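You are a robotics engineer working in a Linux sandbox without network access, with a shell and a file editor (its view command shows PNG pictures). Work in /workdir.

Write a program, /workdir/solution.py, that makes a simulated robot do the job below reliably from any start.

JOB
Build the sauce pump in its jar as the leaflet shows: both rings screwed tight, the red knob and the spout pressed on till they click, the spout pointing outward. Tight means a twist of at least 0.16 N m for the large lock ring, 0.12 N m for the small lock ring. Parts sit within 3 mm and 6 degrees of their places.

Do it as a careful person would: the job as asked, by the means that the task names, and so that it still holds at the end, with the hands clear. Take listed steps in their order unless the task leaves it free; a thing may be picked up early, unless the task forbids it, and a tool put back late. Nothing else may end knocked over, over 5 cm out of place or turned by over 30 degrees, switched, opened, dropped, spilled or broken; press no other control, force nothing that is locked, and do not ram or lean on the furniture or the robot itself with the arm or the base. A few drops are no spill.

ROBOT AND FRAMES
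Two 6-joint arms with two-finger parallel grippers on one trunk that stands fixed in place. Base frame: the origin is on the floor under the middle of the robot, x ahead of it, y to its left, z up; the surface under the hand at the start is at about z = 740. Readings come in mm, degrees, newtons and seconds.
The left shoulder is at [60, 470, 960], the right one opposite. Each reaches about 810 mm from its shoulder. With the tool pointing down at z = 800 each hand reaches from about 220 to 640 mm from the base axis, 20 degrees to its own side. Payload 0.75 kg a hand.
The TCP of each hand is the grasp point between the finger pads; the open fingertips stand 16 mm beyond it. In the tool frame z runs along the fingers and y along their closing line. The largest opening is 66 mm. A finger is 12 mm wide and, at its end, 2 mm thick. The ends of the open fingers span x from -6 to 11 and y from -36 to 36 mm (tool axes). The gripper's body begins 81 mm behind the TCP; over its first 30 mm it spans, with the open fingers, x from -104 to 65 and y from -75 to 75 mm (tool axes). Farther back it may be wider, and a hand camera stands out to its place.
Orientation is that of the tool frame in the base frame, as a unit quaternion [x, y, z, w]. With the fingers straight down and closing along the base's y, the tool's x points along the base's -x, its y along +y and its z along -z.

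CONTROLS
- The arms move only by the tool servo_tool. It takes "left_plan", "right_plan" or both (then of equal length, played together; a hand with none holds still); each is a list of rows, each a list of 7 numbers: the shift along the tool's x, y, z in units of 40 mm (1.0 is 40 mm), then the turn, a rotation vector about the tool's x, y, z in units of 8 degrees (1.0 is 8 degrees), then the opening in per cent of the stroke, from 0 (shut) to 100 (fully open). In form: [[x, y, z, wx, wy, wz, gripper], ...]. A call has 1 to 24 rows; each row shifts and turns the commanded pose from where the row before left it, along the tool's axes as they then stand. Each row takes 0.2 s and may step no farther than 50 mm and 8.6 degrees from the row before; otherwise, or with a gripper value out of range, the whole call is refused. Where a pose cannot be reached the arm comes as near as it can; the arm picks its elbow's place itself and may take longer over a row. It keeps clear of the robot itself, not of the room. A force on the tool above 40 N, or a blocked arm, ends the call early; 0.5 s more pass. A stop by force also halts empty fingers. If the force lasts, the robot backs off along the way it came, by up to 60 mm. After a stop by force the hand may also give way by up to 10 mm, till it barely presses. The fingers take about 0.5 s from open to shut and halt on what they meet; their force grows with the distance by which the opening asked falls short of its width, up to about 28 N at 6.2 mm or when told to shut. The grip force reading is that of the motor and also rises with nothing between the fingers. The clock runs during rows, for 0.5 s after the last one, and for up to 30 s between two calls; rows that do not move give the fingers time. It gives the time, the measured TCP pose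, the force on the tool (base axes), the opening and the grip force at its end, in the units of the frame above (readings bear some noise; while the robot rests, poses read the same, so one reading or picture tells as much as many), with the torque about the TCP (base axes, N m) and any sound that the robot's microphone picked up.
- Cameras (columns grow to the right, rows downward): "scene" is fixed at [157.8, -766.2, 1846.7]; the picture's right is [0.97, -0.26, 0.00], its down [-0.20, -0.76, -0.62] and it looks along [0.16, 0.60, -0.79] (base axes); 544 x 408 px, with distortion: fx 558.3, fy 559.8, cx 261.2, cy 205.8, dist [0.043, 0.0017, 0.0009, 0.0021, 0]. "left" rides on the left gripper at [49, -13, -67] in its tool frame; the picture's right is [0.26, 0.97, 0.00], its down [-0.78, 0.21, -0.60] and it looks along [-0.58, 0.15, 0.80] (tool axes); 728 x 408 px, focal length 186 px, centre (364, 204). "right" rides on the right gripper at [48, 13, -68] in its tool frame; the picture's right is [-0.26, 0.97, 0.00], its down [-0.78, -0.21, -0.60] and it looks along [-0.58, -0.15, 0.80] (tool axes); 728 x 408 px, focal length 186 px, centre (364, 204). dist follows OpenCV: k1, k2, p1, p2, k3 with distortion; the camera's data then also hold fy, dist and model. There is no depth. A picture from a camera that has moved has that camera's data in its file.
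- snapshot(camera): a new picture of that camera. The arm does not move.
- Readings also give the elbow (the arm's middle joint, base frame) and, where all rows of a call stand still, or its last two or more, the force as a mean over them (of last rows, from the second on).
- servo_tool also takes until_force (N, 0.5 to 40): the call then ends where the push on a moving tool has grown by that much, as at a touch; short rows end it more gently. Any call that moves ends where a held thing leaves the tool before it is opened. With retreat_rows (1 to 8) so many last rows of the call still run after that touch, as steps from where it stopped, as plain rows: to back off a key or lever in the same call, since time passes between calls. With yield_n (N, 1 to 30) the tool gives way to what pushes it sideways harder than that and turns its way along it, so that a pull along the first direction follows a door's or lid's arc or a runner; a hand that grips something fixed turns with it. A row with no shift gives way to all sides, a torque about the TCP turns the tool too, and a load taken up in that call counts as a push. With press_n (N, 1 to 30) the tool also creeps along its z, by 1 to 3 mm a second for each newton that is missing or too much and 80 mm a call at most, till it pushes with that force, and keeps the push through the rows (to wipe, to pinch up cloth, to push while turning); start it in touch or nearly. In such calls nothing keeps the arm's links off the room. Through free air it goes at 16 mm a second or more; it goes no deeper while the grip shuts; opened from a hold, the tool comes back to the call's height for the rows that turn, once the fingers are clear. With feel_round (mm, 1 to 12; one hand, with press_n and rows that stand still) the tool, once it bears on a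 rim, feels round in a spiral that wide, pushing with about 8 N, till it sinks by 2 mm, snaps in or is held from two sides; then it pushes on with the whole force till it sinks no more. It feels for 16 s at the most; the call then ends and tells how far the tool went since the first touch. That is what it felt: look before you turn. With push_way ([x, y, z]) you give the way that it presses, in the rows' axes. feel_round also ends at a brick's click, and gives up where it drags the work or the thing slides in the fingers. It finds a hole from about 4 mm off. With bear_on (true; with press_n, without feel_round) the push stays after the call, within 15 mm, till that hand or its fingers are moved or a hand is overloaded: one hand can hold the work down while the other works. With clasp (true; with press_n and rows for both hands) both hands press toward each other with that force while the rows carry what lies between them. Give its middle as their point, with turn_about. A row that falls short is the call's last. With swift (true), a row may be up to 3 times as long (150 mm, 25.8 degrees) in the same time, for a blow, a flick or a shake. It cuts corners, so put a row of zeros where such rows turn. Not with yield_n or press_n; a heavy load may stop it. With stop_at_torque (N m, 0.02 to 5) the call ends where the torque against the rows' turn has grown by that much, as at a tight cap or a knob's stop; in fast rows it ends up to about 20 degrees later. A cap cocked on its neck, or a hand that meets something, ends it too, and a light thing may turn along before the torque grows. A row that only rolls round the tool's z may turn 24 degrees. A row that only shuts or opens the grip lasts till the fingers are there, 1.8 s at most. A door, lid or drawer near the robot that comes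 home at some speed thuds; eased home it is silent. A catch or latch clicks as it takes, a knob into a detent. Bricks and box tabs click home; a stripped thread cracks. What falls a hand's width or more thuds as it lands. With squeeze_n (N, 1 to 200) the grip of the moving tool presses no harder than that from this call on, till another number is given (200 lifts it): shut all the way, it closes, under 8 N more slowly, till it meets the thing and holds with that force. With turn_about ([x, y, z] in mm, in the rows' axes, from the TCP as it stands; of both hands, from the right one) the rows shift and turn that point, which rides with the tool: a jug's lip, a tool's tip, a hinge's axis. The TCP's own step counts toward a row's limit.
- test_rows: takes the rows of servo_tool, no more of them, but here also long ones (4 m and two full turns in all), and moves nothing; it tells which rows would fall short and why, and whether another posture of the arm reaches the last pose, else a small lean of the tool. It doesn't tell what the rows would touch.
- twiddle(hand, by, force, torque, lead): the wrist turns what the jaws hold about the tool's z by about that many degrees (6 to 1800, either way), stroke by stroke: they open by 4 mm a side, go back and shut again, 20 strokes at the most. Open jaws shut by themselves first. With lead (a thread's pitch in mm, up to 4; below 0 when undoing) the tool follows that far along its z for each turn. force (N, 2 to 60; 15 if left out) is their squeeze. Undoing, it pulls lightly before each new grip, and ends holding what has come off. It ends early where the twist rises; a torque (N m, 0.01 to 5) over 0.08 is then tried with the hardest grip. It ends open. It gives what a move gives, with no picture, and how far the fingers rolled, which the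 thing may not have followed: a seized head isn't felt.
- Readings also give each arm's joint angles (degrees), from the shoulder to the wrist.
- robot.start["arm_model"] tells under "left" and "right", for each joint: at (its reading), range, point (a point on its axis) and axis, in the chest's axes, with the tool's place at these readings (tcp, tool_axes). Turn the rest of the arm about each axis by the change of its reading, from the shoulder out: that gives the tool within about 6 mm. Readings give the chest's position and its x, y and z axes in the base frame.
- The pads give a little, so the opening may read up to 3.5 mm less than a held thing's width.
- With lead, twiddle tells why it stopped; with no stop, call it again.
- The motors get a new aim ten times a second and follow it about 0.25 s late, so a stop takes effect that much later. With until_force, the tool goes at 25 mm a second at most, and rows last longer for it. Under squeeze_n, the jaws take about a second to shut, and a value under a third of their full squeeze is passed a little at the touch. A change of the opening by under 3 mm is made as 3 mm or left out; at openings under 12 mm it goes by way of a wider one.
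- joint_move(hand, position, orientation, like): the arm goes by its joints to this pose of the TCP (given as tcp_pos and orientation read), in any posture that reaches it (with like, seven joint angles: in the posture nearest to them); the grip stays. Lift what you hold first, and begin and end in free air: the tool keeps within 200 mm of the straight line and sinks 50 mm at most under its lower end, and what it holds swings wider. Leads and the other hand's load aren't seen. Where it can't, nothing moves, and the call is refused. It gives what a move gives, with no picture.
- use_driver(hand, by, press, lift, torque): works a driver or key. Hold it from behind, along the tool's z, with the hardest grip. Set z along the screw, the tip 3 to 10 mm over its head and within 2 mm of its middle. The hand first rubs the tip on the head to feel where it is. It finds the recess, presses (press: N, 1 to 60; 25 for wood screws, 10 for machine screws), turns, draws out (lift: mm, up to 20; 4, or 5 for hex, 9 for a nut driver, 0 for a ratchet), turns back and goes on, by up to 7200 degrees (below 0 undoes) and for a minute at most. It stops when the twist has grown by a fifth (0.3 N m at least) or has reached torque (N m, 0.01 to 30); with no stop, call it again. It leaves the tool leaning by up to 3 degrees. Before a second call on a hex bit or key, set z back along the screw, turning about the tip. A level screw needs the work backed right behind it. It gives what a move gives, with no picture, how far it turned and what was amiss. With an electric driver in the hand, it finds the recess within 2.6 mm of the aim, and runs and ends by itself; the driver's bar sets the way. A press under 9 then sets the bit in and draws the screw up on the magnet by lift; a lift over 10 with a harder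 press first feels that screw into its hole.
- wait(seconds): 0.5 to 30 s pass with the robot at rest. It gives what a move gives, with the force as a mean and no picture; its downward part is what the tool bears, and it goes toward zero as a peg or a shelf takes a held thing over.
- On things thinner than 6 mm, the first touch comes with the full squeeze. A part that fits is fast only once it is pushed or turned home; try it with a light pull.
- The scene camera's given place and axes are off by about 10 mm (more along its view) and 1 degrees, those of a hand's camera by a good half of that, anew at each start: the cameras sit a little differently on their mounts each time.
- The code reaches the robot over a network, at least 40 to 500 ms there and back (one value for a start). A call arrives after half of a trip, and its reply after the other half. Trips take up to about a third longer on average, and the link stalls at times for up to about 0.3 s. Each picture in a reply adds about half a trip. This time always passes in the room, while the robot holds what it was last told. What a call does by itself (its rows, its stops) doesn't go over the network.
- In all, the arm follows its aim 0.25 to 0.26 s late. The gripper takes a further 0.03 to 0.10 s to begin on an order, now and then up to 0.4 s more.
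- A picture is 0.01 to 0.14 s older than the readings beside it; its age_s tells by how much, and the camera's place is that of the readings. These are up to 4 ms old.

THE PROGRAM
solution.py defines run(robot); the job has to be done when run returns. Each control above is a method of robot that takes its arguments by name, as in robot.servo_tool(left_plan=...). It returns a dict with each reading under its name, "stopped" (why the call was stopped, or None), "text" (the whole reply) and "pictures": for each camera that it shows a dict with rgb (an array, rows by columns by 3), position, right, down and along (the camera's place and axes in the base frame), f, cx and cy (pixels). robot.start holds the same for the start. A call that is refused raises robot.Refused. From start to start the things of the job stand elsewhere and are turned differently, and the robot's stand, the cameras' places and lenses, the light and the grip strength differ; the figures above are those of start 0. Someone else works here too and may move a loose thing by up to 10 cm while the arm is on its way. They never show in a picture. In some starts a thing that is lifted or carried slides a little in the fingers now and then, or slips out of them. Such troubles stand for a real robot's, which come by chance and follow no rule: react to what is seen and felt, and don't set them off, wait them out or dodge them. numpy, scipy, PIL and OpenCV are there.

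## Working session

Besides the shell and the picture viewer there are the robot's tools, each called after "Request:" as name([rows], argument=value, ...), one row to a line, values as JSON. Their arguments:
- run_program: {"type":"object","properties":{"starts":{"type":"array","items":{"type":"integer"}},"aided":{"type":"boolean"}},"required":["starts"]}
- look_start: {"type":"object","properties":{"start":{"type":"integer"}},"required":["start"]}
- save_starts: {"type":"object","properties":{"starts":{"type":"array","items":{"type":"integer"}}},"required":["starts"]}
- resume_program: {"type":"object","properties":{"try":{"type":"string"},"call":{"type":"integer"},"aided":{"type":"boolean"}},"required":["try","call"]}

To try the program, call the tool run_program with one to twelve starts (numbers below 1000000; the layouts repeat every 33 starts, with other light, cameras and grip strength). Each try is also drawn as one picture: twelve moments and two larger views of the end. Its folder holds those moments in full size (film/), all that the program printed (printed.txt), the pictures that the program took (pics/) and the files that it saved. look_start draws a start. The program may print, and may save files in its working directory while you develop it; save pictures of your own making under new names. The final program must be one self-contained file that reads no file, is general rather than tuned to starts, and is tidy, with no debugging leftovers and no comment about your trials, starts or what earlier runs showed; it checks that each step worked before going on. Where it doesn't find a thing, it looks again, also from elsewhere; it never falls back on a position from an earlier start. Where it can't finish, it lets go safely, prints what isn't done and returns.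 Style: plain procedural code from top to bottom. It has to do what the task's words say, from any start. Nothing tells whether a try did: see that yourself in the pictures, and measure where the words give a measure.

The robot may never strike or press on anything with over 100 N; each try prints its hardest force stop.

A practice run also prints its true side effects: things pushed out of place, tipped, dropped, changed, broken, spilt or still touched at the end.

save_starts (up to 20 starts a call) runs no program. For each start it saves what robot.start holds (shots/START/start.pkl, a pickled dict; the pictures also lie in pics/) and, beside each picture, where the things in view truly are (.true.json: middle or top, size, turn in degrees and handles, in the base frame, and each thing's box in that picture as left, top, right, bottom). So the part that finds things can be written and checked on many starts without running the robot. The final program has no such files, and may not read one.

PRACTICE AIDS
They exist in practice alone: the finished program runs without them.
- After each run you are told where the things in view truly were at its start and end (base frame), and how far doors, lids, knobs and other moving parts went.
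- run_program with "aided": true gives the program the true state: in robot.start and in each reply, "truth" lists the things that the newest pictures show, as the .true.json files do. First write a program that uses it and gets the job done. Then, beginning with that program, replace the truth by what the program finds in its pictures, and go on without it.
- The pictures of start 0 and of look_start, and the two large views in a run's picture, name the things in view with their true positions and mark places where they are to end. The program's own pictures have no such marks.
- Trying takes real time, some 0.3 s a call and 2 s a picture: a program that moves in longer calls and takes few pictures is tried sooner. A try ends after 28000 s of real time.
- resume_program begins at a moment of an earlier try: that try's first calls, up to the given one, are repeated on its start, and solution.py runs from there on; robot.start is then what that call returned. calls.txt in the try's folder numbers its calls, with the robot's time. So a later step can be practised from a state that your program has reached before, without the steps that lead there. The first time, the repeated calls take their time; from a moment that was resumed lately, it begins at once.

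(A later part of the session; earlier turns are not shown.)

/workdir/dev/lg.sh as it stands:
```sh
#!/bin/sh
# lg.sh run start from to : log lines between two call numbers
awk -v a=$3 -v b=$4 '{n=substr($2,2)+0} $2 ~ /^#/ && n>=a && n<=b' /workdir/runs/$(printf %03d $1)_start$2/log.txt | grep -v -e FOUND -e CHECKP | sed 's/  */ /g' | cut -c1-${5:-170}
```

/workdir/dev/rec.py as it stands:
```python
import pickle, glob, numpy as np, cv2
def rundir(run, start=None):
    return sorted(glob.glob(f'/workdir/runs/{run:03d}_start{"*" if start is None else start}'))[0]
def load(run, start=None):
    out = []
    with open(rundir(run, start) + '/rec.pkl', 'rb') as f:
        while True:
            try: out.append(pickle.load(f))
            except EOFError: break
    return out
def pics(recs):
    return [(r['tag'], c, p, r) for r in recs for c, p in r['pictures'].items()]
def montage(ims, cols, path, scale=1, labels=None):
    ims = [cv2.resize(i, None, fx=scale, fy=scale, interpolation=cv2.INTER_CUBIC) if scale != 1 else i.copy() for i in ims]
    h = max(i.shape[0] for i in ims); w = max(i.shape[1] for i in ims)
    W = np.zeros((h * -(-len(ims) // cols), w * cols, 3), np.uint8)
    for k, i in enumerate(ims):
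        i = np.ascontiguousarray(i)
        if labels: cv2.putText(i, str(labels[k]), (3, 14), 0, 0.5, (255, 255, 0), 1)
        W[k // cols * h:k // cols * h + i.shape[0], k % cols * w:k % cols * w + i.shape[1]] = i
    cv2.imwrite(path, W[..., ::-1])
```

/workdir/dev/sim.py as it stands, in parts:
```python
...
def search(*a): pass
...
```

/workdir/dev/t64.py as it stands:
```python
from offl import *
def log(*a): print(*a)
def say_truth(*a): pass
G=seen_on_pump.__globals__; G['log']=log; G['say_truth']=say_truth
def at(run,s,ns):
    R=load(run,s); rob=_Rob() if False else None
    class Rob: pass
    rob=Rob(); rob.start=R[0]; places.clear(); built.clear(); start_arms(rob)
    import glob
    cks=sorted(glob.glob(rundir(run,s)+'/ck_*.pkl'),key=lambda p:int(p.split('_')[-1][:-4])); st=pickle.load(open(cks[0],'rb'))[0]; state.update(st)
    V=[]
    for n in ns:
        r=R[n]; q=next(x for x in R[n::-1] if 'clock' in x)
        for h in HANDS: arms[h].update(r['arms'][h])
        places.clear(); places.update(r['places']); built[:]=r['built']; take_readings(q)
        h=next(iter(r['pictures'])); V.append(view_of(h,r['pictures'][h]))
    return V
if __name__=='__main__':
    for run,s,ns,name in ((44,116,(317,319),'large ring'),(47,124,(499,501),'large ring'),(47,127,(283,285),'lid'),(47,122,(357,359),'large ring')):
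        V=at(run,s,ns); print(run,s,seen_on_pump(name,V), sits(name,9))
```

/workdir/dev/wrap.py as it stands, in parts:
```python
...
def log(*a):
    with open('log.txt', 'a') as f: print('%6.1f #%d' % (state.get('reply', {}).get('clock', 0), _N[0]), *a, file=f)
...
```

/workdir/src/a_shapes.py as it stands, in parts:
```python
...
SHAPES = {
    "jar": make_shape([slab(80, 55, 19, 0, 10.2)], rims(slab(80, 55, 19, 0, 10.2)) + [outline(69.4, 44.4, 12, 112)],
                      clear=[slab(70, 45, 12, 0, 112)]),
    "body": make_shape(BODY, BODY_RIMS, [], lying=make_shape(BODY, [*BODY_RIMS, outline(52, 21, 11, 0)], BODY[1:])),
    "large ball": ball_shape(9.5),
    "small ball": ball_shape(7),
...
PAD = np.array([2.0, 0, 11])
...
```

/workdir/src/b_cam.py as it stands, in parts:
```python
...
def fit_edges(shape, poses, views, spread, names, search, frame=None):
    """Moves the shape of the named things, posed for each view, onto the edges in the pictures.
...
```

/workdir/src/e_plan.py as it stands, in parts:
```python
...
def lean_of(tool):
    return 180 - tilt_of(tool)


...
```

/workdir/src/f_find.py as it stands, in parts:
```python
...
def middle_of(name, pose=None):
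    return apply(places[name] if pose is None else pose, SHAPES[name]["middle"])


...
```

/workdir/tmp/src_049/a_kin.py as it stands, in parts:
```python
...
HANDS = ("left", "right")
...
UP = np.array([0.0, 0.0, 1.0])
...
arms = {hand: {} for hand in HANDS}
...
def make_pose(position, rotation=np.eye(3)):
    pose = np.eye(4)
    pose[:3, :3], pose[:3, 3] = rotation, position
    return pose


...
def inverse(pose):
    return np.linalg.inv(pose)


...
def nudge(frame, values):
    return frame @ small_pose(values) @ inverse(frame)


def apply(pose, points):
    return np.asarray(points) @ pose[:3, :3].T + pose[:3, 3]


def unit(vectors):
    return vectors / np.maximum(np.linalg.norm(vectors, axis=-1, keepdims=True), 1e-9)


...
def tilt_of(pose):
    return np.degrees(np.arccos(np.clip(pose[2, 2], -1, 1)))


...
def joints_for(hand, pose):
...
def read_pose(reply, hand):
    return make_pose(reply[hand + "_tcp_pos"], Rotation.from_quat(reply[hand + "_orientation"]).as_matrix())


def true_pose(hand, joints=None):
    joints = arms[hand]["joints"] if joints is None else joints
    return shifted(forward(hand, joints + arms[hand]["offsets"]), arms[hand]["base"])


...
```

```bash
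cd /workdir/dev; cat > t81.py <<'EOF'
from offl import *
R=load(51,170)
for n in list(range(417,423))+list(range(436,472)):
    r=R[n]
    if 'clock' not in r: continue
    for h in HANDS: arms[h].update(r['arms'][h])
    T={t['name']:t for t in r.get('truth',[])}
    P=true_pose('right',joints_for('right',read_pose(r,'right')))
    print(n, r['right_grip_width'], r['right_finger_force'], r['right_wrist_force'], r['right_moment'], P[:3,3].round(1), 'lean %.1f'%lean_of(P), 'q6 %.0f'%r['right_joint angles'][-1], [(T[k]['centre'],T[k]['yaw']) for k in ('pump jar','small lock ring') if k in T], (r['stopped'] or '')[30:60])
EOF
python3 t81.py | cut -c1-330; grep -E "^(44[3-9]|45[4-6]|46[2-9]) " ../runs/051_start170/calls.txt
```

```text
418 43.2 0.2 [0.6, 0.8, 1.4] [-0.11, 0.03, 0.04] [319.6 -54.3 911.5] lean 0.1 q6 -160 [([319.0, -15.0, 796.0], -89.0), ([319.0, -50.0, 882.0], -139.0)] 
419 43.2 0.0 [0.8, 0.5, 0.4] [-0.11, 0.03, -0.01] [319.9 -53.6 897.8] lean 0.3 q6 -160 [([319.0, -15.0, 796.0], -89.0), ([319.0, -50.0, 882.0], -139.0)] 
420 43.2 0.0 [-0.4, 0.2, 2.0] [-0.1, 0.02, 0.02] [319.5 -54.3 891.5] lean 0.3 q6 -160 [([319.0, -15.0, 796.0], -89.0), ([319.0, -50.0, 882.0], -139.0)] 
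421 33.1 19.5 [-0.6, -0.7, 7.0] [-0.02, 0.02, 0.02] [319.4 -54.3 891.4] lean 0.1 q6 -160 [([319.0, -15.0, 796.0], -89.0), ([319.0, -50.0, 882.0], -139.0)] 
422 33.1 19.1 [-1.7, -1.0, 2.4] [-0.12, 0.05, 0.03] [319.5 -54.9 890. ] lean 0.2 q6 99 [([319.0, -15.0, 796.0], -89.0), ([319.0, -51.0, 880.0], -38.0)] 
436 42.9 0.1 [-2.6, -3.6, 0.2] [0.07, -0.09, -0.02] [319.7 -53.1 892.8] lean 0.3 q6 -160 [([319.0, -15.0, 796.0], -89.0), ([319.0, -52.0, 878.0], 164.0)] 
437 42.9 0.0 [3.9, 5.1, -0.9] [-0.13, 0.0, -0.02] [318.4 -55.  889.6] lean 0.2 q6 -160 [([319.0, -15.0, 796.0], -89.0), ([319.0, -52.0, 878.0], 164.0)] 
438 32.8 17.5 [2.7, 2.3, -0.9] [-0.03, -0.14, -0.02] [318.9 -55.8 889.8] lean 0.3 q6 -160 [([319.0, -15.0, 796.0], -89.0), ([319.0, -52.0, 878.0], 165.0)] 
439 32.5 16.7 [2.0, 3.8, -0.4] [-0.04, -0.03, 0.05] [318.2 -55.6 889.3] lean 0.3 q6 99 [([319.0, -15.0, 796.0], -89.0), ([318.0, -52.0, 877.0], -93.0)] 
440 42.6 0.1 [1.0, 1.9, -2.6] [0.02, -0.1, 0.02] [318.6 -55.9 889.5] lean 0.4 q6 99 [([319.0, -15.0, 796.0], -89.0), ([319.0, -52.0, 876.0], -93.0)] 
441 42.6 0.0 [0.4, 0.2, -0.9] [0.05, 0.03, -0.01] [318.5 -56.3 890.3] lean 0.5 q6 -159 [([319.0, -15.0, 796.0], -89.0), ([319.0, -52.0, 876.0], -93.0)] 
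442 42.6 0.0 [-3.1, -4.2, -1.3] [0.09, -0.01, -0.01] [320.4 -54.5 892.7] lean 0.1 q6 -160 [([319.0, -15.0, 796.0], -89.0), ([319.0, -52.0, 876.0], -93.0)] 
443 32.2 19.1 [-2.2, -3.6, 0.3] [0.07, -0.06, -0.01] [320.8 -54.5 892.8] lean 0.1 q6 -160 [([319.0, -15.0, 796.0], -89.0), ([319.0, -52.0, 876.0], -92.0)] 
444 30.2 15.9 [3.3, 0.5, -3.1] [-0.06, 0.02, -0.2] [326.5 -57.8 892.8] lean 0.4 q6 -112 [([319.0, -15.0, 796.0], -89.0), ([318.0, -52.0, 876.0], -137.0)]  the torque grew by the amount
445 29.9 27.7 [2.4, 1.8, -1.7] [-0.08, 0.02, -0.21] [326.6 -57.7 892.8] lean 0.4 q6 -113 [([319.0, -15.0, 796.0], -89.0), ([318.0, -52.0, 876.0], -137.0)] 
446 29.6 27.9 [2.2, 0.6, -2.2] [0.07, -0.02, -0.01] [326.6 -57.7 892.8] lean 0.4 q6 -112 [([319.0, -15.0, 796.0], -89.0), ([318.0, -52.0, 876.0], -137.0)] 
447 29.6 26.8 [2.0, -0.4, -1.8] [0.13, -0.03, -0.01] [326.9 -58.  892.8] lean 0.6 q6 -111 [([319.0, -15.0, 796.0], -89.0), ([318.0, -52.0, 876.0], -137.0)] 
448 29.3 26.3 [2.6, -0.8, -0.4] [0.02, -0.16, 0.03] [327.4 -58.2 892.7] lean 0.5 q6 -110 [([319.0, -15.0, 796.0], -89.0), ([318.0, -52.0, 876.0], -137.0)] 
449 29.0 26.0 [2.5, -0.4, 0.8] [0.11, 0.0, 0.04] [327.8 -58.4 892.7] lean 0.6 q6 -108 [([319.0, -15.0, 796.0], -89.0), ([318.0, -52.0, 876.0], -137.0)] 
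450 29.0 25.1 [2.0, -0.1, -0.9] [0.09, -0.18, 0.07] [327.9 -58.6 892.7] lean 0.6 q6 -107 [([319.0, -15.0, 796.0], -89.0), ([318.0, -52.0, 876.0], -137.0)] 
451 28.7 24.3 [0.7, -1.7, -3.4] [0.13, -0.2, 0.15] [328.  -59.1 892.7] lean 0.6 q6 -106 [([319.0, -15.0, 796.0], -89.0), ([318.0, -52.0, 876.0], -137.0)] 
452 28.7 25.3 [1.9, -3.3, -2.3] [0.07, -0.11, 0.18] [328.  -59.3 892.8] lean 0.5 q6 -105 [([319.0, -15.0, 796.0], -89.0), ([318.0, -52.0, 876.0], -138.0)] 
453 28.1 23.2 [1.8, -2.8, -3.1] [0.02, -0.1, 0.08] [328.6 -59.9 892.6] lean 0.6 q6 -102 [([319.0, -15.0, 796.0], -89.0), ([318.0, -52.0, 876.0], -138.0)] 
454 28.1 28.7 [3.2, 1.2, 4.5] [-0.26, 0.24, 0.13] [329.  -60.  892.5] lean 0.6 q6 -102 [([319.0, -15.0, 796.0], -89.0), ([318.0, -52.0, 876.0], -138.0)] 
455 0.0 21.4 [1.9, 2.0, 0.5] [-0.1, 0.04, 0.02] [338.3 -64.  893.4] lean 1.1 q6 -99 [([319.0, -15.0, 796.0], -89.0), ([318.0, -52.0, 876.0], -139.0)]  the held thing left the tool;
456 0.0 20.6 [-0.9, -0.8, -0.5] [0.07, -0.09, 0.0] [337.7 -64.7 893.6] lean 1.0 q6 -98 [([319.0, -15.0, 796.0], -89.0), ([318.0, -52.0, 876.0], -139.0)] 
457 0.0 21.3 [0.5, -0.6, 0.2] [-0.14, 0.03, 0.03] [337.6 -64.8 893.7] lean 0.9 q6 -96 [([319.0, -15.0, 796.0], -89.0), ([318.0, -52.0, 876.0], -139.0)] 
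458 0.0 21.1 [0.3, 0.9, 0.2] [-0.09, 0.01, 0.01] [337.7 -64.6 893.6] lean 0.9 q6 -95 [([319.0, -15.0, 796.0], -89.0), ([318.0, -52.0, 876.0], -139.0)] 
459 0.0 20.9 [0.6, 0.3, 0.5] [-0.06, 0.02, 0.03] [337.9 -64.1 893.6] lean 1.0 q6 -93 [([319.0, -15.0, 796.0], -89.0), ([318.0, -52.0, 876.0], -139.0)] 
460 0.0 21.0 [-1.0, -1.5, 0.0] [0.09, -0.11, 0.04] [337.5 -64.6 893.6] lean 0.9 q6 -92 [([319.0, -15.0, 796.0], -89.0), ([318.0, -52.0, 876.0], -139.0)] 
461 0.0 21.2 [0.6, 0.2, 0.5] [-0.11, 0.02, 0.06] [337.5 -64.6 893.7] lean 0.8 q6 -90 [([319.0, -15.0, 796.0], -89.0), ([318.0, -52.0, 876.0], -139.0)] 
462 43.5 0.1 [1.0, 0.9, 0.1] [-0.05, 0.04, -0.01] [338.  -64.5 893.8] lean 1.1 q6 -90 [([319.0, -15.0, 796.0], -89.0), ([318.0, -52.0, 876.0], -139.0)] 
463 43.8 1.3 [6.2, 7.2, -2.1] [-0.05, -0.11, -0.26] [343.  -62.7 894.8] lean 1.7 q6 -157 [([319.0, -16.0, 796.0], -89.0), ([317.0, -54.0, 876.0], -139.0)] 
464 43.2 0.0 [11.1, 8.3, -2.0] [0.02, -0.17, -0.18] [339.5 -61.7 896.3] lean 1.4 q6 -158 [([318.0, -16.0, 797.0], -89.0), ([314.0, -54.0, 877.0], -138.0)] 
465 42.9 0.2 [13.3, 6.5, 7.9] [0.04, -0.05, -0.28] [338.8 -61.4 896.2] lean 1.4 q6 -159 [([317.0, -16.0, 797.0], -89.0), ([313.0, -54.0, 877.0], -138.0)] 
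466 42.9 0.0 [13.5, 6.3, 9.4] [0.23, -0.14, -0.32] [337.4 -61.2 896.8] lean 1.2 q6 -159 [([317.0, -16.0, 798.0], -89.0), ([312.0, -54.0, 878.0], -138.0)] 
467 42.6 0.0 [14.8, 7.2, 12.7] [0.24, -0.03, -0.27] [335.  -60.6 897.3] lean 1.0 q6 -160 [([316.0, -17.0, 799.0], -90.0), ([310.0, -54.0, 879.0], -138.0)] 
468 42.9 0.0 [14.1, 5.2, 16.7] [0.34, 0.02, -0.32] [333.1 -60.7 897.8] lean 0.6 q6 -160 [([315.0, -17.0, 799.0], -90.0), ([308.0, -54.0, 879.0], -138.0)] 
469 0.0 27.7 [11.7, 7.5, 13.5] [0.08, -0.25, -0.01] [321.5 -52.2 898.7] lean 1.0 q6 -161 [([320.0, -24.0, 801.0], -97.0), ([306.0, -60.0, 880.0], -146.0)] 
470 10.4 0.1 [13.5, 7.5, 15.0] [-0.01, -0.01, -0.06] [322.4 -54.1 897.5] lean 0.7 q6 -161 [([319.0, -25.0, 801.0], -97.0), ([305.0, -60.0, 881.0], -145.0)] 
471 11.0 0.0 [-0.3, 0.5, -2.8] [0.07, -0.07, 0.02] [296.5 -49.8 949.9] lean 3.3 q6 -162 [([328.0, -29.0, 796.0], -100.0), ([321.0, -65.0, 876.0], -148.0)] 
443 642.5 s servo_tool
444 644.0 s servo_tool
445 644.8 s servo_tool
446 645.7 s servo_tool
447 646.7 s servo_tool
448 647.7 s servo_tool
449 648.6 s servo_tool
454 653.9 s servo_tool
455 656.0 s servo_tool
456 657.0 s servo_tool
462 662.7 s servo_tool
463 664.1 s servo_tool
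464 665.5 s servo_tool
465 666.6 s servo_tool
466 667.8 s servo_tool
467 669.0 s servo_tool
468 670.2 s servo_tool
469 672.1 s servo_tool
```

```bash
cd /workdir; python3 - <<'EOF'
import glob,re
import numpy as np
sc=[];pr=[];fin=[]
for d in sorted(glob.glob('runs/0[45]*_start*')):
    if int(d[5:8])<43: continue
    try: L=open(d+'/log.txt').read().splitlines()
    except: continue
    for i,l in enumerate(L):
        if 'SCREW' in l or 'PRESS' in l:
            p=next((x for x in L[i+1:i+8] if ' pump ' in x),None)
            if p:
                m=re.search(r'share (\S+) n (\d+)',p); (sc if 'SCREW' in l else pr).append((float(m[1]),int(m[2]),d[5:]))
        if ' stroke ' in l and 'stopped' in l:
            k=0
            while i+k+3<len(L) and ('more' in L[i+k+3]): k+=1
            fin.append((d[5:8]+'/'+d.split('start')[1], l.split()[-1], k))
print('screw',sorted(sc)[:12]); print('press',sorted(pr)[:10],len(pr))
print(' '.join('%s:%s/%d'%f for f in fin))
EOF
grep -h "in hand" runs/04[3-9]*/log.txt runs/05*/log.txt | wc -l; grep "in hand.*share -" runs/04[3-9]*/log.txt runs/05*/log.txt | sed 's/  */ /g; s/runs.//; s/.log.txt//' | cut -c1-150; grep -h " total " runs/04[3-9]*/log.txt runs/05*/log.txt | awk '{print $NF}' | sort -n | tr '\n' ' '
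```

```text
screw [(0.06, 321, '051_start170'), (0.07, 314, '051_start170'), (0.07, 323, '051_start170'), (0.07, 327, '051_start170'), (0.08, 334, '051_start170'), (0.22, 266, '043_start111'), (0.24, 217, '049_start124'), (0.24, 259, '051_start168'), (0.25, 316, '050_start137'), (0.26, 233, '044_start109'), (0.26, 243, '051_start168'), (0.28, 273, '044_start108')]
press [(0.21, 201, '045_start114'), (0.23, 208, '045_start114'), (0.26, 234, '043_start111'), (0.29, 175, '051_start168'), (0.29, 182, '051_start168'), (0.3, 208, '044_start116'), (0.31, 188, '050_start137'), (0.31, 230, '047_start122'), (0.32, 179, '051_start140'), (0.33, 181, '044_start118')] 65
043/105:45.8/5 043/105:32.3/16 043/105:32.8/14 043/107:46.4/11 043/107:32.3/5 043/110:46.0/4 043/110:32.2/14 043/111:46.4/5 043/111:32.1/4 043/117:46.4/6 043/117:32.4/6 043/120:46.5/4 043/120:32.3/7 044/108:46.0/5 044/108:32.2/5 044/109:47.4/7 044/109:32.2/7 044/113:46.4/4 044/113:32.6/4 044/116:45.9/6 044/116:32.2/6 044/118:46.4/5 044/118:32.3/5 045/102:46.2/4 045/102:32.2/3 045/112:46.2/5 045/112:32.3/3 045/114:46.2/8 045/114:32.3/4 045/115:46.2/5 045/115:32.0/6 045/119:46.2/5 045/119:31.9/10 045/121:46.5/4 045/121:32.2/4 047/122:46.5/6 047/122:33.3/16 047/122:32.5/13 047/123:47.9/6 047/123:32.3/8 047/125:46.2/5 047/125:33.0/4 047/126:46.4/5 047/126:32.2/7 047/127:46.2/6 047/127:32.5/16 047/127:30.4/16 047/127:31.8/16 047/127:31.8/16 047/127:33.2/5 047/127:31.5/16 047/127:33.2/7 047/127:31.8/16 047/127:33.2/5 047/127:30.4/11 049/124:46.4/5 049/124:32.4/4 049/128:46.6/4 049/128:32.3/3 049/130:46.2/5 049/130:32.3/4 049/131:46.3/5 049/131:32.3/5 049/141:46.4/5 049/141:30.6/11 050/133:46.2/8 050/133:31.2/13 050/134:46.4/5 050/137:46.2/5 050/137:32.9/5 050/138:46.8/9 050/138:32.4/4 051/140:47.5/15 051/140:32.6/4 051/153:47.2/11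 051/153:33.1/6 051/156:46.1/8 051/156:32.4/4 051/168:47.2/10 051/168:32.2/6 051/170:46.1/6 051/170:30.2/9
1832
044_start113:1271.8 #598 in hand second collar [ 0.22 0.17 -1.85] [ 0.05 0.13 -0.01] share -0.49 n 87
045_start121: 392.3 #260 in hand rod [ 0.05 0.06 -7.22] [ 0.23 -0.1 0. ] share -0.66 n 168
049_start128: 288.0 #169 in hand body [-0.1 0.08 -0.63] [ 0.01 12.03 0.05] share -0.50 n 168
049_start128: 321.9 #181 in hand body [ 0.06 -0.01 0.17] [ 0.01 17.35 -0. ] share -0.18 n 159
049_start128: 324.7 #183 in hand body [ 0. -0.01 -25.22] [-0.06 1.46 -0.01] share -0.27 n 26
049_start131: 946.8 #637 in hand knob [ 0.02 0.1 -2.02] [-0.09 -0.26 0.03] share -0.69 n 104
051_start153: 421.1 #264 in hand rod [0.21 0.02 1.22] [ 0.46 11.85 -0.04] share -0.53 n 154
051_start167: 121.5 #62 in hand body [ 0.4 -0.07 1.28] [-0.2 18.28 0.03] share -0.53 n 175
051_start168: 531.9 #351 in hand bush [-0.39 0.31 -5.45] [ 0.19 -8.06 0. ] share -0.40 n 146
198 1080 1081 1082 1082 1083 1083 1083 1083 1083 1083 1083 1083 1083 1084 1084 1084 1084 1084 1085 1085 1085 1085 1085 1085 1086 1086 1086 1087 1087 1088 1088 1088 1088 1090 1090 1092 1092 1092 1093 1093 1093 1093 1093 1093 1095 1097 1097 1097 1097 1097 1098 1098 1098 1100 1102 1102 1105 1105 1105 1108 1115 1122 1132 1152 1153 1241 1403 1408 1409 1410 
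```

```bash
cd /workdir; cat src/b_cam.py | sed -n 60,163p
```

```text
# ---------------------------------------------------------------- fitting shapes to edges

def hidden(points, eye, solids, margin):
    """Which points have one of the convex solids, grown by the margin, between them and the eye."""
    result = np.zeros(len(points), bool)
    for piece in solids:
        normals, offsets = piece["planes"][:, :3], piece["planes"][:, 3] - margin
        here, there = points @ normals.T + offsets, normals @ eye + offsets
        share = here / np.where(here == there, 1e-9, here - there)
        result |= np.where(here > there, share, 0).max(1).clip(0) < np.where(here <= there, share, 1).min(1).clip(None, 1)
    return result


def along(line, spacing):
    """Evenly spaced points of a polyline, with its direction at each."""
    lengths = np.r_[0, np.cumsum(np.linalg.norm(np.diff(line, axis=0), axis=1))]
    count = int(np.clip(lengths[-1] / spacing, 2, 70))
    places = (np.arange(count) + 0.5) / count * lengths[-1]
    before, after = (np.array([np.interp(places + step, lengths, axis) for axis in line.T]).T for step in (-0.5, 0.5))
    return np.hstack([(before + after) / 2, unit(after - before)])


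def visible_edges(shape, pose, view, names):
    """Points and directions of the shape's edges that the view can show, in the shape's frame."""
    shape = shape.get("lying", shape) if tilt_of(pose) > 45 else shape
    eye = apply(inverse(pose), view["pose"][:3, 3])
    spacing = max(1.5, 3 * np.linalg.norm(eye - shape["middle"]) / view["f"])
    lines = list(shape["lines"])
    for piece in shape["sides"]:
        low, high = piece["rings"]
        facing = piece["planes"][:-2] @ np.r_[eye, 1] > 0
        lines += [np.array([low[k], high[k]]) for k in np.flatnonzero(facing != np.roll(facing, 1))]
    if "mirror" in shape:
        axis = unit(unit(eye - shape["middle"]) + pose[2, :3])
        lines.append(shape["middle"] + shape["mirror"] * (0.6 * axis + Rotation.align_vectors(axis, UP)[0].apply(circle(0.8, 0))))
    edges = np.vstack([along(line, spacing) for line in lines])
    if "mirror" not in shape:
        edges = edges[~hidden(edges[:, :3], eye, shape["solids"], -0.25)]
    for name, (place, solids) in {"fingers": (view["tool"], finger_solids(view["width"])), **view["things"]}.items():
        if name not in names:
            local = inverse(place)
            edges = edges[~hidden(apply(local @ pose, edges[:, :3]), apply(local, view["pose"][:3, 3]), solids, 0.7)]
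    pixels = project(view, apply(pose, edges[:, :3]))
    return edges[((pixels > 3) & (pixels < np.array(view["rgb"].shape[1::-1]) - 4)).all(1)]


def edge_profiles(shape, pose, view, names, reach, frame):
    """For each edge point: how its picture moves with the pose, and the contrast across the edge."""
    edges = visible_edges(shape, pose, view, names)
    points = edges[:, :3]
    pixels = project(view, apply(pose, points))
    way = unit(project(view, apply(pose, points + 0.1 * edges[:, 3:])) - pixels)
    across = way[:, ::-1] * [1, -1]
    slopes = [((project(view, apply(pose @ nudge(frame, step), points)) - pixels) * across).sum(1) / 1e-4
              for step in np.eye(6) * 1e-4]
    steps = np.arange(-2 * reach - 1, 2 * reach + 2) / 2
    if len(points) == 0:
        return np.zeros((0, 6)), np.zeros((0, len(steps) - 2))
    places = pixels[:, None] + across[:, None] * steps[:, None]
    values = sum(sample(tones(view), places + shift * way[:, None]) for shift in (-1, 0, 1)) / 3
    return np.array(slopes).T, np.linalg.norm((values[:, 2:] - values[:, :-2]) * shape["channels"], axis=2)


def fit_edges(shape, poses, views, spread, names, search, frame=None):
    """Moves the shape of the named things, posed for each view, onto the edges in the pictures.

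    spread is how far it may be off, along and about the axes of the frame, or else of the room.
    Returns the correction, the share of edge points that were found, and their number.
    """
    frame = make_pose(0 * UP, poses[0][:3, :3].T) if frame is None else frame
    spread, moved = np.asarray(spread, float) + 1e-6, np.zeros(6)
    random = np.random.default_rng(0)
    for stage, reach in enumerate((search, 5, 4) if search else (5, 4)):
        found = [edge_profiles(shape, pose @ nudge(frame, moved), view, names, reach, frame)
                 for pose, view in zip(poses, views)]
        slopes, contrast = np.vstack([f[0] for f in found]) * spread, np.vstack([f[1] for f in found])
        if len(slopes) < 8:
            return np.eye(4), 0.0, 0
        strength = contrast ** 2 / (contrast ** 2 + 0.07 ** 2)
        rows, offsets, guess = np.arange(len(slopes)), np.arange(-2 * reach, 2 * reach + 1) / 2, np.zeros(6)
        if search and stage == 0:
            some = rows[:: 1 + len(rows) // 400]
            crowd = np.zeros((1, 6))
            for width, blur in ((1, reach / 4), (0.4, reach / 6), (0.15, reach / 12), (0.05, 1)):
                smooth = ndimage.gaussian_filter1d(strength, blur) - ndimage.gaussian_filter1d(strength, 4 * blur + 4)
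                smooth[:, [0, -1]] = 0
                crowd = np.vstack([crowd, np.resize(crowd, (900, 6)) + width * random.normal(size=(900, 6))])
                columns = np.clip(2 * (crowd @ slopes[some].T + reach) + 0.5, 0, 4 * reach).astype(int)
                crowd = crowd[np.argsort(0.002 * (crowd ** 2).sum(1) - smooth[some, columns].mean(1))[:20]]
            guess = crowd[0]
        for scale in (1.5, 1.0, 0.7, 0.7):
            weighted = np.sqrt(contrast) * np.exp(-0.5 * ((offsets - (slopes @ guess)[:, None]) / (1.5 * scale)) ** 2)
            weighted[:, 1:-1] *= (contrast[:, 1:-1] >= contrast[:, 2:]) & (contrast[:, 1:-1] > contrast[:, :-2])
            best = weighted[:, 1:-1].argmax(1) + 1
            before, peak, after = (contrast[rows, best + k] for k in (-1, 0, 1))
            target = offsets[best] + np.clip(0.25 * (after - before) / np.maximum(2 * peak - before - after, 1e-6), -0.3, 0.3)
            support = strength[rows, best] / (1 + ((target - slopes @ guess) / scale) ** 2) ** 2
            weights = support * 0.5
            guess = np.linalg.solve(slopes.T @ (slopes * weights[:, None]) + np.eye(6), slopes.T @ (weights * target) - moved / spread)
        moved += guess * spread
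    return nudge(frame, moved), support.mean(), len(support)
```

```bash
cd /workdir; python3 - <<'EOF'
import glob,re
for d in ['043_start105','047_start122','047_start127','049_start141','050_start133','051_start140','051_start153','051_start168','051_start156']:
    L=open('runs/'+d+'/log.txt').read().splitlines()
    for i,l in enumerate(L):
        if ' stroke ' in l and 'stopped' in l:
            k=0; M=[]
            while i+k+3<len(L) and ('more' in L[i+k+3]):
                m=re.search(r'more (\S+) \[.*, (\S+)\]',L[i+k+3]); M.append((float(m[1]),float(m[2]))); k+=1
            m=re.search(r'stroke (\S+) .*moment (\S+) \[.*?, .*?, (\S+)\]',l)
            y=re.search(r'yaw (\S+)',L[i+1])
            print(d[:3],d[9:],'w',l.split()[-1],'at',m[1],'rest',m[2],'stop',m[3],'|',' '.join('%d'%(100*b) for a,b in M),'| adv %.0f'%(M[-1][0]-float(m[1])) if M else '', 'yaw',y and y[1])
EOF
```

```text
043 105 w 45.8 at 121 rest 0.0 stop -0.3 | 0 22 28 28 34 | adv 3 yaw -80.0
043 105 w 32.3 at 140 rest -0.01 stop -0.18 | 3 7 14 18 22 21 25 23 24 5 4 11 11 13 18 19 | adv 21 yaw 125.0
043 105 w 32.8 at 5 rest 0.02 stop -0.25 | -2 6 5 9 13 14 16 21 24 23 26 24 24 27 | adv 18 yaw 132.0
047 122 w 46.5 at 134 rest 0.01 stop -0.24 | 3 18 26 30 28 37 | adv 5 yaw 138.0
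047 122 w 33.3 at 79 rest -0.02 stop -0.16 | 5 4 15 23 22 23 24 18 15 19 15 8 7 11 11 17 | adv 22 yaw 54.0
047 122 w 32.5 at 21 rest 0.05 stop -0.21 | 0 13 13 24 18 20 24 25 24 25 23 24 28 | adv 16 yaw 57.0
047 127 w 46.2 at 190 rest 0.03 stop -0.31 | -9 11 9 18 26 42 | adv 4 yaw 131.0
047 127 w 32.5 at 15 rest 0.03 stop -0.15 | 2 6 20 22 23 19 21 10 9 5 11 13 18 15 20 20 | adv 21 yaw -124.0
047 127 w 30.4 at 21 rest 0.0 stop -0.11 | -2 -3 1 5 10 10 16 -6 -1 2 1 -1 4 9 18 24 | adv 21 yaw -126.0
047 127 w 31.8 at 20 rest 0.0 stop -0.15 | -2 -2 1 4 3 11 11 14 18 22 14 16 5 -1 4 10 | adv 22 yaw -125.0
047 127 w 31.8 at 22 rest 0.03 stop -0.12 | 3 8 4 2 6 9 14 15 23 21 24 17 18 9 11 11 | adv 23 yaw -125.0
047 127 w 33.2 at 19 rest -0.02 stop -0.13 | 3 17 17 20 30 | adv 5 yaw -124.0
047 127 w 31.5 at 21 rest -0.02 stop -0.15 | -6 6 14 4 6 10 13 20 19 24 11 24 17 23 8 11 | adv 22 yaw -125.0
047 127 w 33.2 at 20 rest 0.05 stop -0.14 | 6 11 12 17 24 24 30 | adv 8 yaw -124.0
047 127 w 31.8 at 22 rest 0.02 stop -0.07 | 3 2 5 12 11 12 13 11 23 22 21 19 5 3 6 10 | adv 23 yaw -126.0
047 127 w 33.2 at 20 rest 0.01 stop -0.15 | 9 14 16 18 28 | adv 4 yaw -124.0
047 127 w 30.4 at 22 rest 0.02 stop -0.12 | 3 2 4 7 13 16 18 11 23 23 38 | adv 13 yaw -126.0
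049 141 w 46.4 at 121 rest 0.03 stop -0.18 | 2 13 9 12 39 | adv 4 yaw -29.0
049 141 w 30.6 at 44 rest -0.03 stop -0.16 | 0 4 9 8 7 16 19 25 13 23 37 | adv 12 yaw 80.0
050 133 w 46.2 at 124 rest 0.0 stop -0.28 | -6 10 13 20 26 28 28 33 | adv 8 yaw 27.0
050 133 w 31.2 at 59 rest 0.01 stop -0.21 | -6 -9 -5 1 5 8 8 18 22 19 14 21 32 | adv 16 yaw 177.0
051 140 w 47.5 at 122 rest 0.01 stop -0.29 | -8 8 13 9 10 16 20 25 21 20 24 26 28 28 31 | adv 18 yaw -24.0
051 140 w 32.6 at 104 rest -0.03 stop -0.1 | 13 13 18 31 | adv 3 yaw 122.0
051 153 w 47.2 at 123 rest -0.01 stop -0.27 | -2 9 7 8 19 14 16 20 28 28 32 | adv 12 yaw 14.0
051 153 w 33.1 at 82 rest 0.03 stop -0.19 | 1 14 16 23 22 32 | adv 6 yaw -134.0
051 168 w 47.2 at 120 rest 0.01 stop -0.23 | -4 2 8 11 25 21 5 5 21 31 | adv 12 yaw 102.0
051 168 w 32.2 at 90 rest 0.02 stop -0.24 | -9 8 3 13 18 27 | adv 6 yaw -75.0
051 156 w 46.1 at 120 rest -0.01 stop -0.27 | -3 0 8 15 28 22 27 31 | adv 8 yaw -158.0
051 156 w 32.4 at 9 rest 0.02 stop -0.18 | 0 12 12 28 | adv 2 yaw -77.0
```

```bash
cd /workdir; python3 - <<'EOF'
import glob,re
import numpy as np
out=[];n=0
for d in sorted(glob.glob('runs/0[45]*_start*')):
    if int(d[5:8])<43: continue
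    try: L=open(d+'/log.txt').read().splitlines()
    except: continue
    for i,l in enumerate(L):
        m=re.search(r'#(\d+) +settled (\d) \[(.*)\]',l)
        if m:
            v=np.array(m[3].split(),float); n+=1
            if np.linalg.norm(v)>2.6: out.append((round(np.linalg.norm(v),1),d[5:],m[1],m[2],v.round(1).tolist(), L[i+1][14:60]))
print(n)
for o in sorted(out)[::-1][:30]: print(*o)
EOF
dev/lg.sh 51 153 258 275 150; dev/lg.sh 51 168 345 365 150
```

```text
1879
16.5 051_start170 468 3 [13.6, -6.4, 6.7] OUBLE the small ring is not between the finger
15.5 051_start170 521 2 [1.8, 1.8, 15.2] OUBLE the small ring is not between the finger
15.5 051_start170 506 0 [0.9, 1.6, 15.4] OUBLE the small ring is not between the finger
15.5 051_start170 482 1 [1.2, 2.5, 15.3] OUBLE the small ring is not between the finger
15.2 051_start170 494 0 [0.4, 0.9, 15.2] OUBLE the small ring is not between the finger
14.3 051_start170 534 0 [-0.4, -0.4, 14.3] OUBLE the small ring is not between the finger
6.3 047_start124 345 3 [2.0, -2.2, 5.6]  GATE lid 127.0 err [ 3.11 -2.8  -5.57] tilt 1
6.2 045_start121 547 3 [-0.1, 0.9, 6.2]  GATE second collar 197.5 err [-0.4   1.2   1.
6.0 050_start138 786 3 [-0.9, -0.0, -5.9]  GATE knob 197.5 err [-1.59  0.44  0.63] tilt 
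5.6 050_start133 482 3 [-0.3, 0.8, 5.5]  GATE small ring 132.0 err [-0.06 -0.52  0.99]
4.8 044_start116 394 3 [-0.1, -0.9, -4.7]  GATE small ring 132.0 err [ 0.3  -1.07  0.17]
4.5 045_start114 547 3 [-0.2, 0.2, -4.4]  GATE first collar 197.5 err [ 2.63  0.15 -1.2
4.4 049_start131 210 3 [-0.6, -2.4, -3.7]  GATE small ball 132.0 err [-0.26 -0.64 -1.33]
4.4 045_start119 504 3 [0.2, -0.1, 4.4]  GATE first collar 197.5 err [-1.89 -0.4   1. 
4.2 047_start127 722 3 [-1.1, 0.4, -4.1]  GATE second collar 197.5 err [ 1.   -1.04  0.
4.2 043_start110 331 3 [0.4, -0.1, 4.2]  GATE large ring 197.5 err [-2.28  0.25  3.27]
3.9 051_start140 632 3 [-0.8, -1.1, -3.7]  GATE knob 197.5 err [-1.16  0.46  0.42] tilt 
3.9 045_start121 269 3 [-0.5, 0.8, 3.8]  GATE rod 132.0 err [-1.08  0.11  0.47] tilt 0
3.9 045_start102 375 3 [-1.5, 0.4, -3.5]  GATE large ring 197.5 err [1.22 0.94 0.04] ti
3.6 049_start130 385 3 [0.0, -2.0, -3.0]  GATE bush 197.5 err [ 0.74 -0.7  -0.84] tilt 
3.6 047_start125 200 3 [-1.1, 1.0, -3.3]  width 26.5 33.0
3.6 043_start120 181 3 [0.3, 1.2, 3.3]  GATE small ball 132.0 err [-0.8  -1.37 -0.34]
3.6 043_start111 261 3 [0.2, -1.2, 3.4]  GATE spring 132.0 err [-0.64 -0.56  1.15] til
3.5 047_start123 603 3 [-0.4, 0.8, 3.4]  GATE knob 197.5 err [-0.08  0.37  0.32] tilt 
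3.5 045_start114 576 3 [0.1, -0.2, -3.5]  GATE second collar 197.5 err [ 2.81  0.66 -1.
3.5 043_start107 276 3 [0.3, 0.7, -3.4]  GATE bush 197.5 err [-0.74 -0.51 -2.46] tilt 
3.4 050_start134 491 3 [0.2, 0.1, -3.4]  width 46.8 33.2
3.4 047_start127 740 3 [0.7, -0.2, 3.3]  width 21.3 28.6
3.3 043_start120 244 3 [0.4, -0.7, -3.2]  GATE rod 132.0 err [-0.89  0.22  0.44] tilt 0
3.2 051_start153 162 3 [2.3, 0.7, 2.1]  width 17.3 33.3
 413.3 #258 settled 1 [-0.05 -0.31 -1.53]
 413.3 #258 GATE rod 132.0 err [-3.25 0.03 3.78] tilt 1 lean 23
 414.6 #259 past gate 128.3 [ 2.3 -3.7 10.6]
 416.4 #260 down 125.2 [ 5.3 -6.6 24.3]
 416.4 #260 truth rod [361.0, -35.0, 943.0] yaw 72.0 tilt 10
 418.3 #261 down 125.5 [ 2.2 -4.6 25.8]
 418.3 #261 truth rod [358.0, -35.0, 943.0] yaw 72.0 tilt 10
 421.1 #264 in hand rod [0.21 0.02 1.22] [ 0.46 11.85 -0.04] share -0.53 n 154
 421.1 #264 pump [364.26 1.61 757.07] yaw 88.3 tilt 0.0 moved [ 1.65 -0.15 -0.04] share 0.61 n 44
 421.1 #264 pump [364.28 1.63 757.09] yaw 88.3 tilt 0.0 moved [ 0.02 -0.02 0.02] share 0.61 n 44
 423.0 #266 in hand rod [0.02 0.02 0.16] [-0.02 -0.04 0. ] share 0.48 n 155
 423.0 #266 pump [364.24 1.61 755.68] yaw 88.5 tilt 0.0 moved [-0.03 0.04 -1.43] share 0.58 n 78
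 423.0 #266 pump [364.19 1.52 755.41] yaw 88.7 tilt 0.0 moved [-0.09 0.05 -0.27] share 0.60 n 78
 426.9 #269 settled 0 [0.15 0.24 0.47]
 426.9 #269 GATE rod 132.0 err [-2.16 -0.59 2.78] tilt 2 lean 35
 428.4 #270 past gate 123.8 [ 0. -2.6 1.2]
 430.3 #271 down 84.0 [ 1.9 -1.9 2.3]
 430.3 #271 truth rod [357.0, -27.0, 899.0] yaw 73.0 tilt 0
 523.3 #346 settled 0 [ 0.56 -0.95 -0.29]
 524.3 #347 width 16.8 33.0
 525.8 #349 in hand bush [ 0.43 0.08 -0.01] [-0.03 -2.59 0.02] share 0.28 n 148
 531.9 #351 in hand bush [-0.39 0.31 -5.45] [ 0.19 -8.06 0. ] share -0.40 n 146
 531.9 #351 pump [294.92 52.07 754.12] yaw 75.4 tilt 0.0 moved [ 0.53 -0.87 -1.89] share 0.40 n 206
 531.9 #351 pump [294.65 52.14 753.97] yaw 75.3 tilt 0.0 moved [-0. 0.29 -0.15] share 0.37 n 68
 533.5 #353 in hand bush [-0.12 -0. 0.37] [0.12 0.43 0.01] share 0.34 n 138
 533.5 #353 pump [295.03 52.16 753.97] yaw 75.3 tilt 0.0 moved [ 0.12 -0.36 -2.04] share 0.41 n 377
 533.5 #353 pump [294.76 52.22 753.96] yaw 75.1 tilt 0.0 moved [-0.01 0.28 -0.01] share 0.35 n 116
 541.2 #360 settled 3 [-0.18 0.64 -2.51]
 541.2 #360 GATE bush 197.5 err [0.04 0.99 3.66] tilt 11 lean -11
 542.4 #361 past gate 189.1 [ 4.8 -7.9 1.2]
 544.0 #362 swinging [array([-0.06, 1.63, -0.04, 0.12, 0.03, -0.21])]
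 545.0 #363 swung [array([-0.03, 1.59, -0.02, 0.03, -0.02, -0.19])]
 547.2 #365 settled 0 [ 0.13 -0.58 -1.43]
 547.2 #365 GATE bush 132.0 err [1.14 1.18 4.08] tilt 5 lean -11
```

```bash
cd /workdir/dev; cat > t82.py <<'EOF'
from t64 import *
import re
ev=[(44,113,598),(45,121,260),(49,128,169),(49,128,181),(49,131,637),(51,153,264),(51,167,62),(51,168,351)]
for run,s,n in ev:
    L=open(rundir(run,s)+'/log.txt').read().splitlines()
    prev=[l for l in L if 'in hand' in l and int(l.split('#')[1].split()[0])<n][-1]
    V=at(run,s,[n]); view=V[0]; hand=view['hand']; arm=arms[hand]; name=arm['load']
    across, pose = view["tool"][:3, 1], view["tool"] @ arm["grip"]
    ahead = unit(np.cross(across, UP))
    frame = inverse(pose) @ make_pose(apply(view["tool"], PAD), np.column_stack([ahead, across, np.cross(ahead, across)]))
    c,share,count=fit_edges(SHAPES[name],[pose],[view],[0.3,0.3,1.5,0.01,0.03,0.01],[name],14,frame)
    hold = apply(pose, SHAPES[name]["corners"])[:, 2].max() - apply(view["tool"], PAD)[2]
    slips = [(sunk, 0) for sunk in np.arange(4, min(hold + 6, 27), 3.5)]+[(sunk, swing) for sunk in (0, 7) for swing in (-0.3, -0.15, 0.15, 0.3)]
    out=[]
    for sunk,swing in slips:
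        slip = nudge(frame, [0, 0, -sunk, 0, swing, 0])
        f,sc,k=fit_edges(SHAPES[name],[pose@slip],[view],[0.3,0.3,1.5,0.01,0.05 if swing else 0.012,0.01],[name],10,frame)
        out.append((round(sc,2),k,round(sc*k),float(sunk),swing))
    R=load(run,s); T=[t for t in R[n].get('truth',[]) if name.split()[-1] in t['name'] and np.linalg.norm(np.array(t['centre'])-middle_of(name))<40]
    print(run,s,n,name,'prev',prev.split('share')[1],'base %.2f n %d sum %d'%(share,count,share*count),'believed',middle_of(name,pose).round(),round(tilt_of(pose)),'true',[(t['centre'],t['tilt']) for t in T])
    print('     ',[tuple(map(float,o)) for o in sorted(out)[::-1][:3]])
EOF
python3 t82.py
```

```text
44 113 598 second collar prev  0.42 n 78 base 0.47 n 82 sum 38 believed [ 428. -138.  770.] 1 true [([431.0, -139.0, 768.0], 1)]
      [(0.49, 82.0, 40.0, 4.0, 0.0), (0.41, 80.0, 33.0, 7.0, 0.15), (0.36, 80.0, 29.0, 0.0, 0.15)]
45 121 260 rod prev  0.56 n 169 base 0.49 n 168 sum 82 believed [239. -76. 975.] 1 true [([236.0, -76.0, 968.0], 0)]
      [(0.66, 160.0, 105.0, 7.5, 0.0), (0.65, 162.0, 105.0, 4.0, 0.0), (0.6, 157.0, 95.0, 11.0, 0.0)]
49 128 169 body prev  0.37 n 169 base 0.25 n 168 sum 41 believed [327.  26. 935.] 0 true [([327.0, 34.0, 930.0], 9)]
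      [(0.5, 159.0, 79.0, 0.0, 0.15), (0.49, 157.0, 78.0, 0.0, 0.3), (0.39, 156.0, 61.0, 7.0, 0.15)]
49 128 181 body prev  -0.50 n 168 base 0.03 n 159 sum 4 believed [230.  18. 951.] 1 true [([235.0, 33.0, 981.0], 54)]
      [(0.18, 26.0, 5.0, 0.0, 0.3), (0.17, 24.0, 4.0, 7.0, 0.3), (0.11, 62.0, 7.0, 7.0, 0.15)]
49 131 637 knob prev  0.50 n 119 base 0.71 n 100 sum 71 believed [ 333. -408.  780.] 0 true [([339.0, -406.0, 777.0], 0)]
      [(0.69, 100.0, 69.0, 4.0, 0.0), (0.62, 100.0, 62.0, 7.5, 0.0), (0.61, 94.0, 58.0, 0.0, 0.15)]
51 153 264 rod prev  0.55 n 152 base 0.26 n 154 sum 40 believed [373. -49. 977.] 0 true [([364.0, -41.0, 983.0], 14)]
      [(0.53, 156.0, 83.0, 0.0, 0.15), (0.42, 154.0, 64.0, 7.0, 0.15), (0.34, 157.0, 53.0, 7.0, 0.3)]
51 167 62 body prev  0.36 n 175 base 0.32 n 175 sum 55 believed [336. 208. 836.] 1 true [([333.0, 209.0, 834.0], 1)]
      [(0.53, 34.0, 18.0, 0.0, 0.3), (0.44, 160.0, 71.0, 0.0, 0.15), (0.35, 175.0, 61.0, 4.0, 0.0)]
51 168 351 bush prev  0.28 n 148 base 0.23 n 146 sum 33 believed [295.   7. 996.] 0 true [([285.0, 4.0, 997.0], 3)]
      [(0.4, 138.0, 55.0, 7.0, -0.15), (0.37, 147.0, 54.0, 7.0, 0.15), (0.36, 134.0, 48.0, 7.0, -0.3)]
```

```bash
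cd /workdir/dev; python3 show.py 51 168 349 351 -z 2>&1 | tail -5
```

```text
(no output)
```

View /workdir/tmp/o.png

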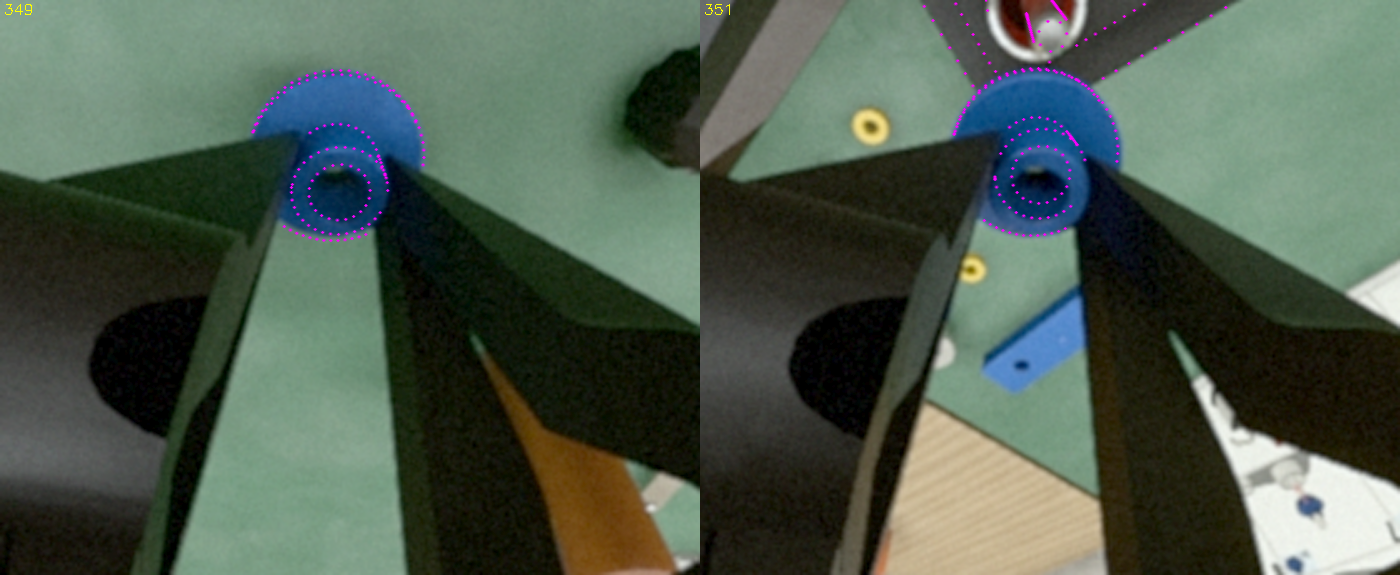

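```bash
cd /workdir; python3 - <<'EOF'
import glob,re
import numpy as np
out=[]
for d in sorted(glob.glob('runs/0[45]*_start*')):
    if int(d[5:8])<45: continue
    try: L=open(d+'/log.txt').read().splitlines()
    except: continue
    k=0; last=''
    for i,l in enumerate(L):
        if re.search(r'# ?\d+ +(PICK|SCREW|PRESS)',l): last=' '.join(l.split()[2:5])
        m=re.search(r'#(\d+) +pump .*share (\S+) n (\d+)',l)
        if m:
            if k%2==0:
                nxt=next((x for x in L[i+2:i+4] if 'SEAT' in x or 'INSIDE' in x),'')
                out.append((float(m[2]),int(m[3]),d[5:],m[1],last,nxt.split()[2] if nxt else ''))
            k+=1
print(len(out))
for o in sorted(out)[:32]: print(*o)
print([o for o in sorted(out) if 'body' in o[4]][:6])
EOF
```

```text
1203
0.0 0 045_start119 270 PICK lid left 
0.0 0 047_start124 330 PICK lid left 
0.0 0 049_start124 284 PICK lid left 
0.0 0 049_start131 308 PICK lid left 
0.0 0 050_start133 298 PICK lid left 
0.0 0 050_start138 420 PICK lid left 
0.0 0 051_start153 138 PICK body left 
0.06 321 051_start170 501 SCREW small ring 
0.07 314 051_start170 476 SCREW small ring 
0.07 323 051_start170 490 SCREW small ring 
0.07 327 051_start170 514 SCREW small ring 
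0.08 334 051_start170 530 SCREW small ring 
0.17 74 051_start168 236 PICK small ball 
0.17 174 047_start124 367 PICK lid left SEAT
0.18 182 051_start168 239 PICK small ball 
0.2 408 045_start114 540 PICK first collar 
0.2 447 051_start168 565 PICK first collar SEAT
0.21 201 045_start114 653 PRESS spout right 
0.21 345 045_start114 569 PICK second collar 
0.22 190 051_start168 673 PICK knob right 
0.22 389 045_start114 470 PICK small ring 
0.22 400 045_start114 555 PICK first collar SEAT
0.22 561 051_start168 613 PICK spout right 
0.23 154 045_start114 538 PICK first collar 
0.23 200 045_start114 468 PICK small ring 
0.23 208 045_start114 631 PRESS spout right 
0.23 357 051_start168 675 PICK knob right 
0.23 573 051_start168 554 PICK first collar 
0.24 119 045_start114 567 PICK second collar 
0.24 217 049_start124 381 SCREW large ring 
0.24 226 051_start168 611 PICK spout right 
0.24 259 051_start168 413 SCREW large ring 
[(0.0, 0, '051_start153', '138', 'PICK body left', ''), (0.29, 57, '049_start128', '183', 'PICK body left', ''), (0.3, 191, '047_start124', '217', 'PICK body left', 'SEAT'), (0.31, 51, '049_start128', '181', 'PICK body left', ''), (0.33, 64, '049_start128', '195', 'PICK body left', 'SEAT'), (0.36, 181, '051_start140', '116', 'PICK body left', 'SEAT')]
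```

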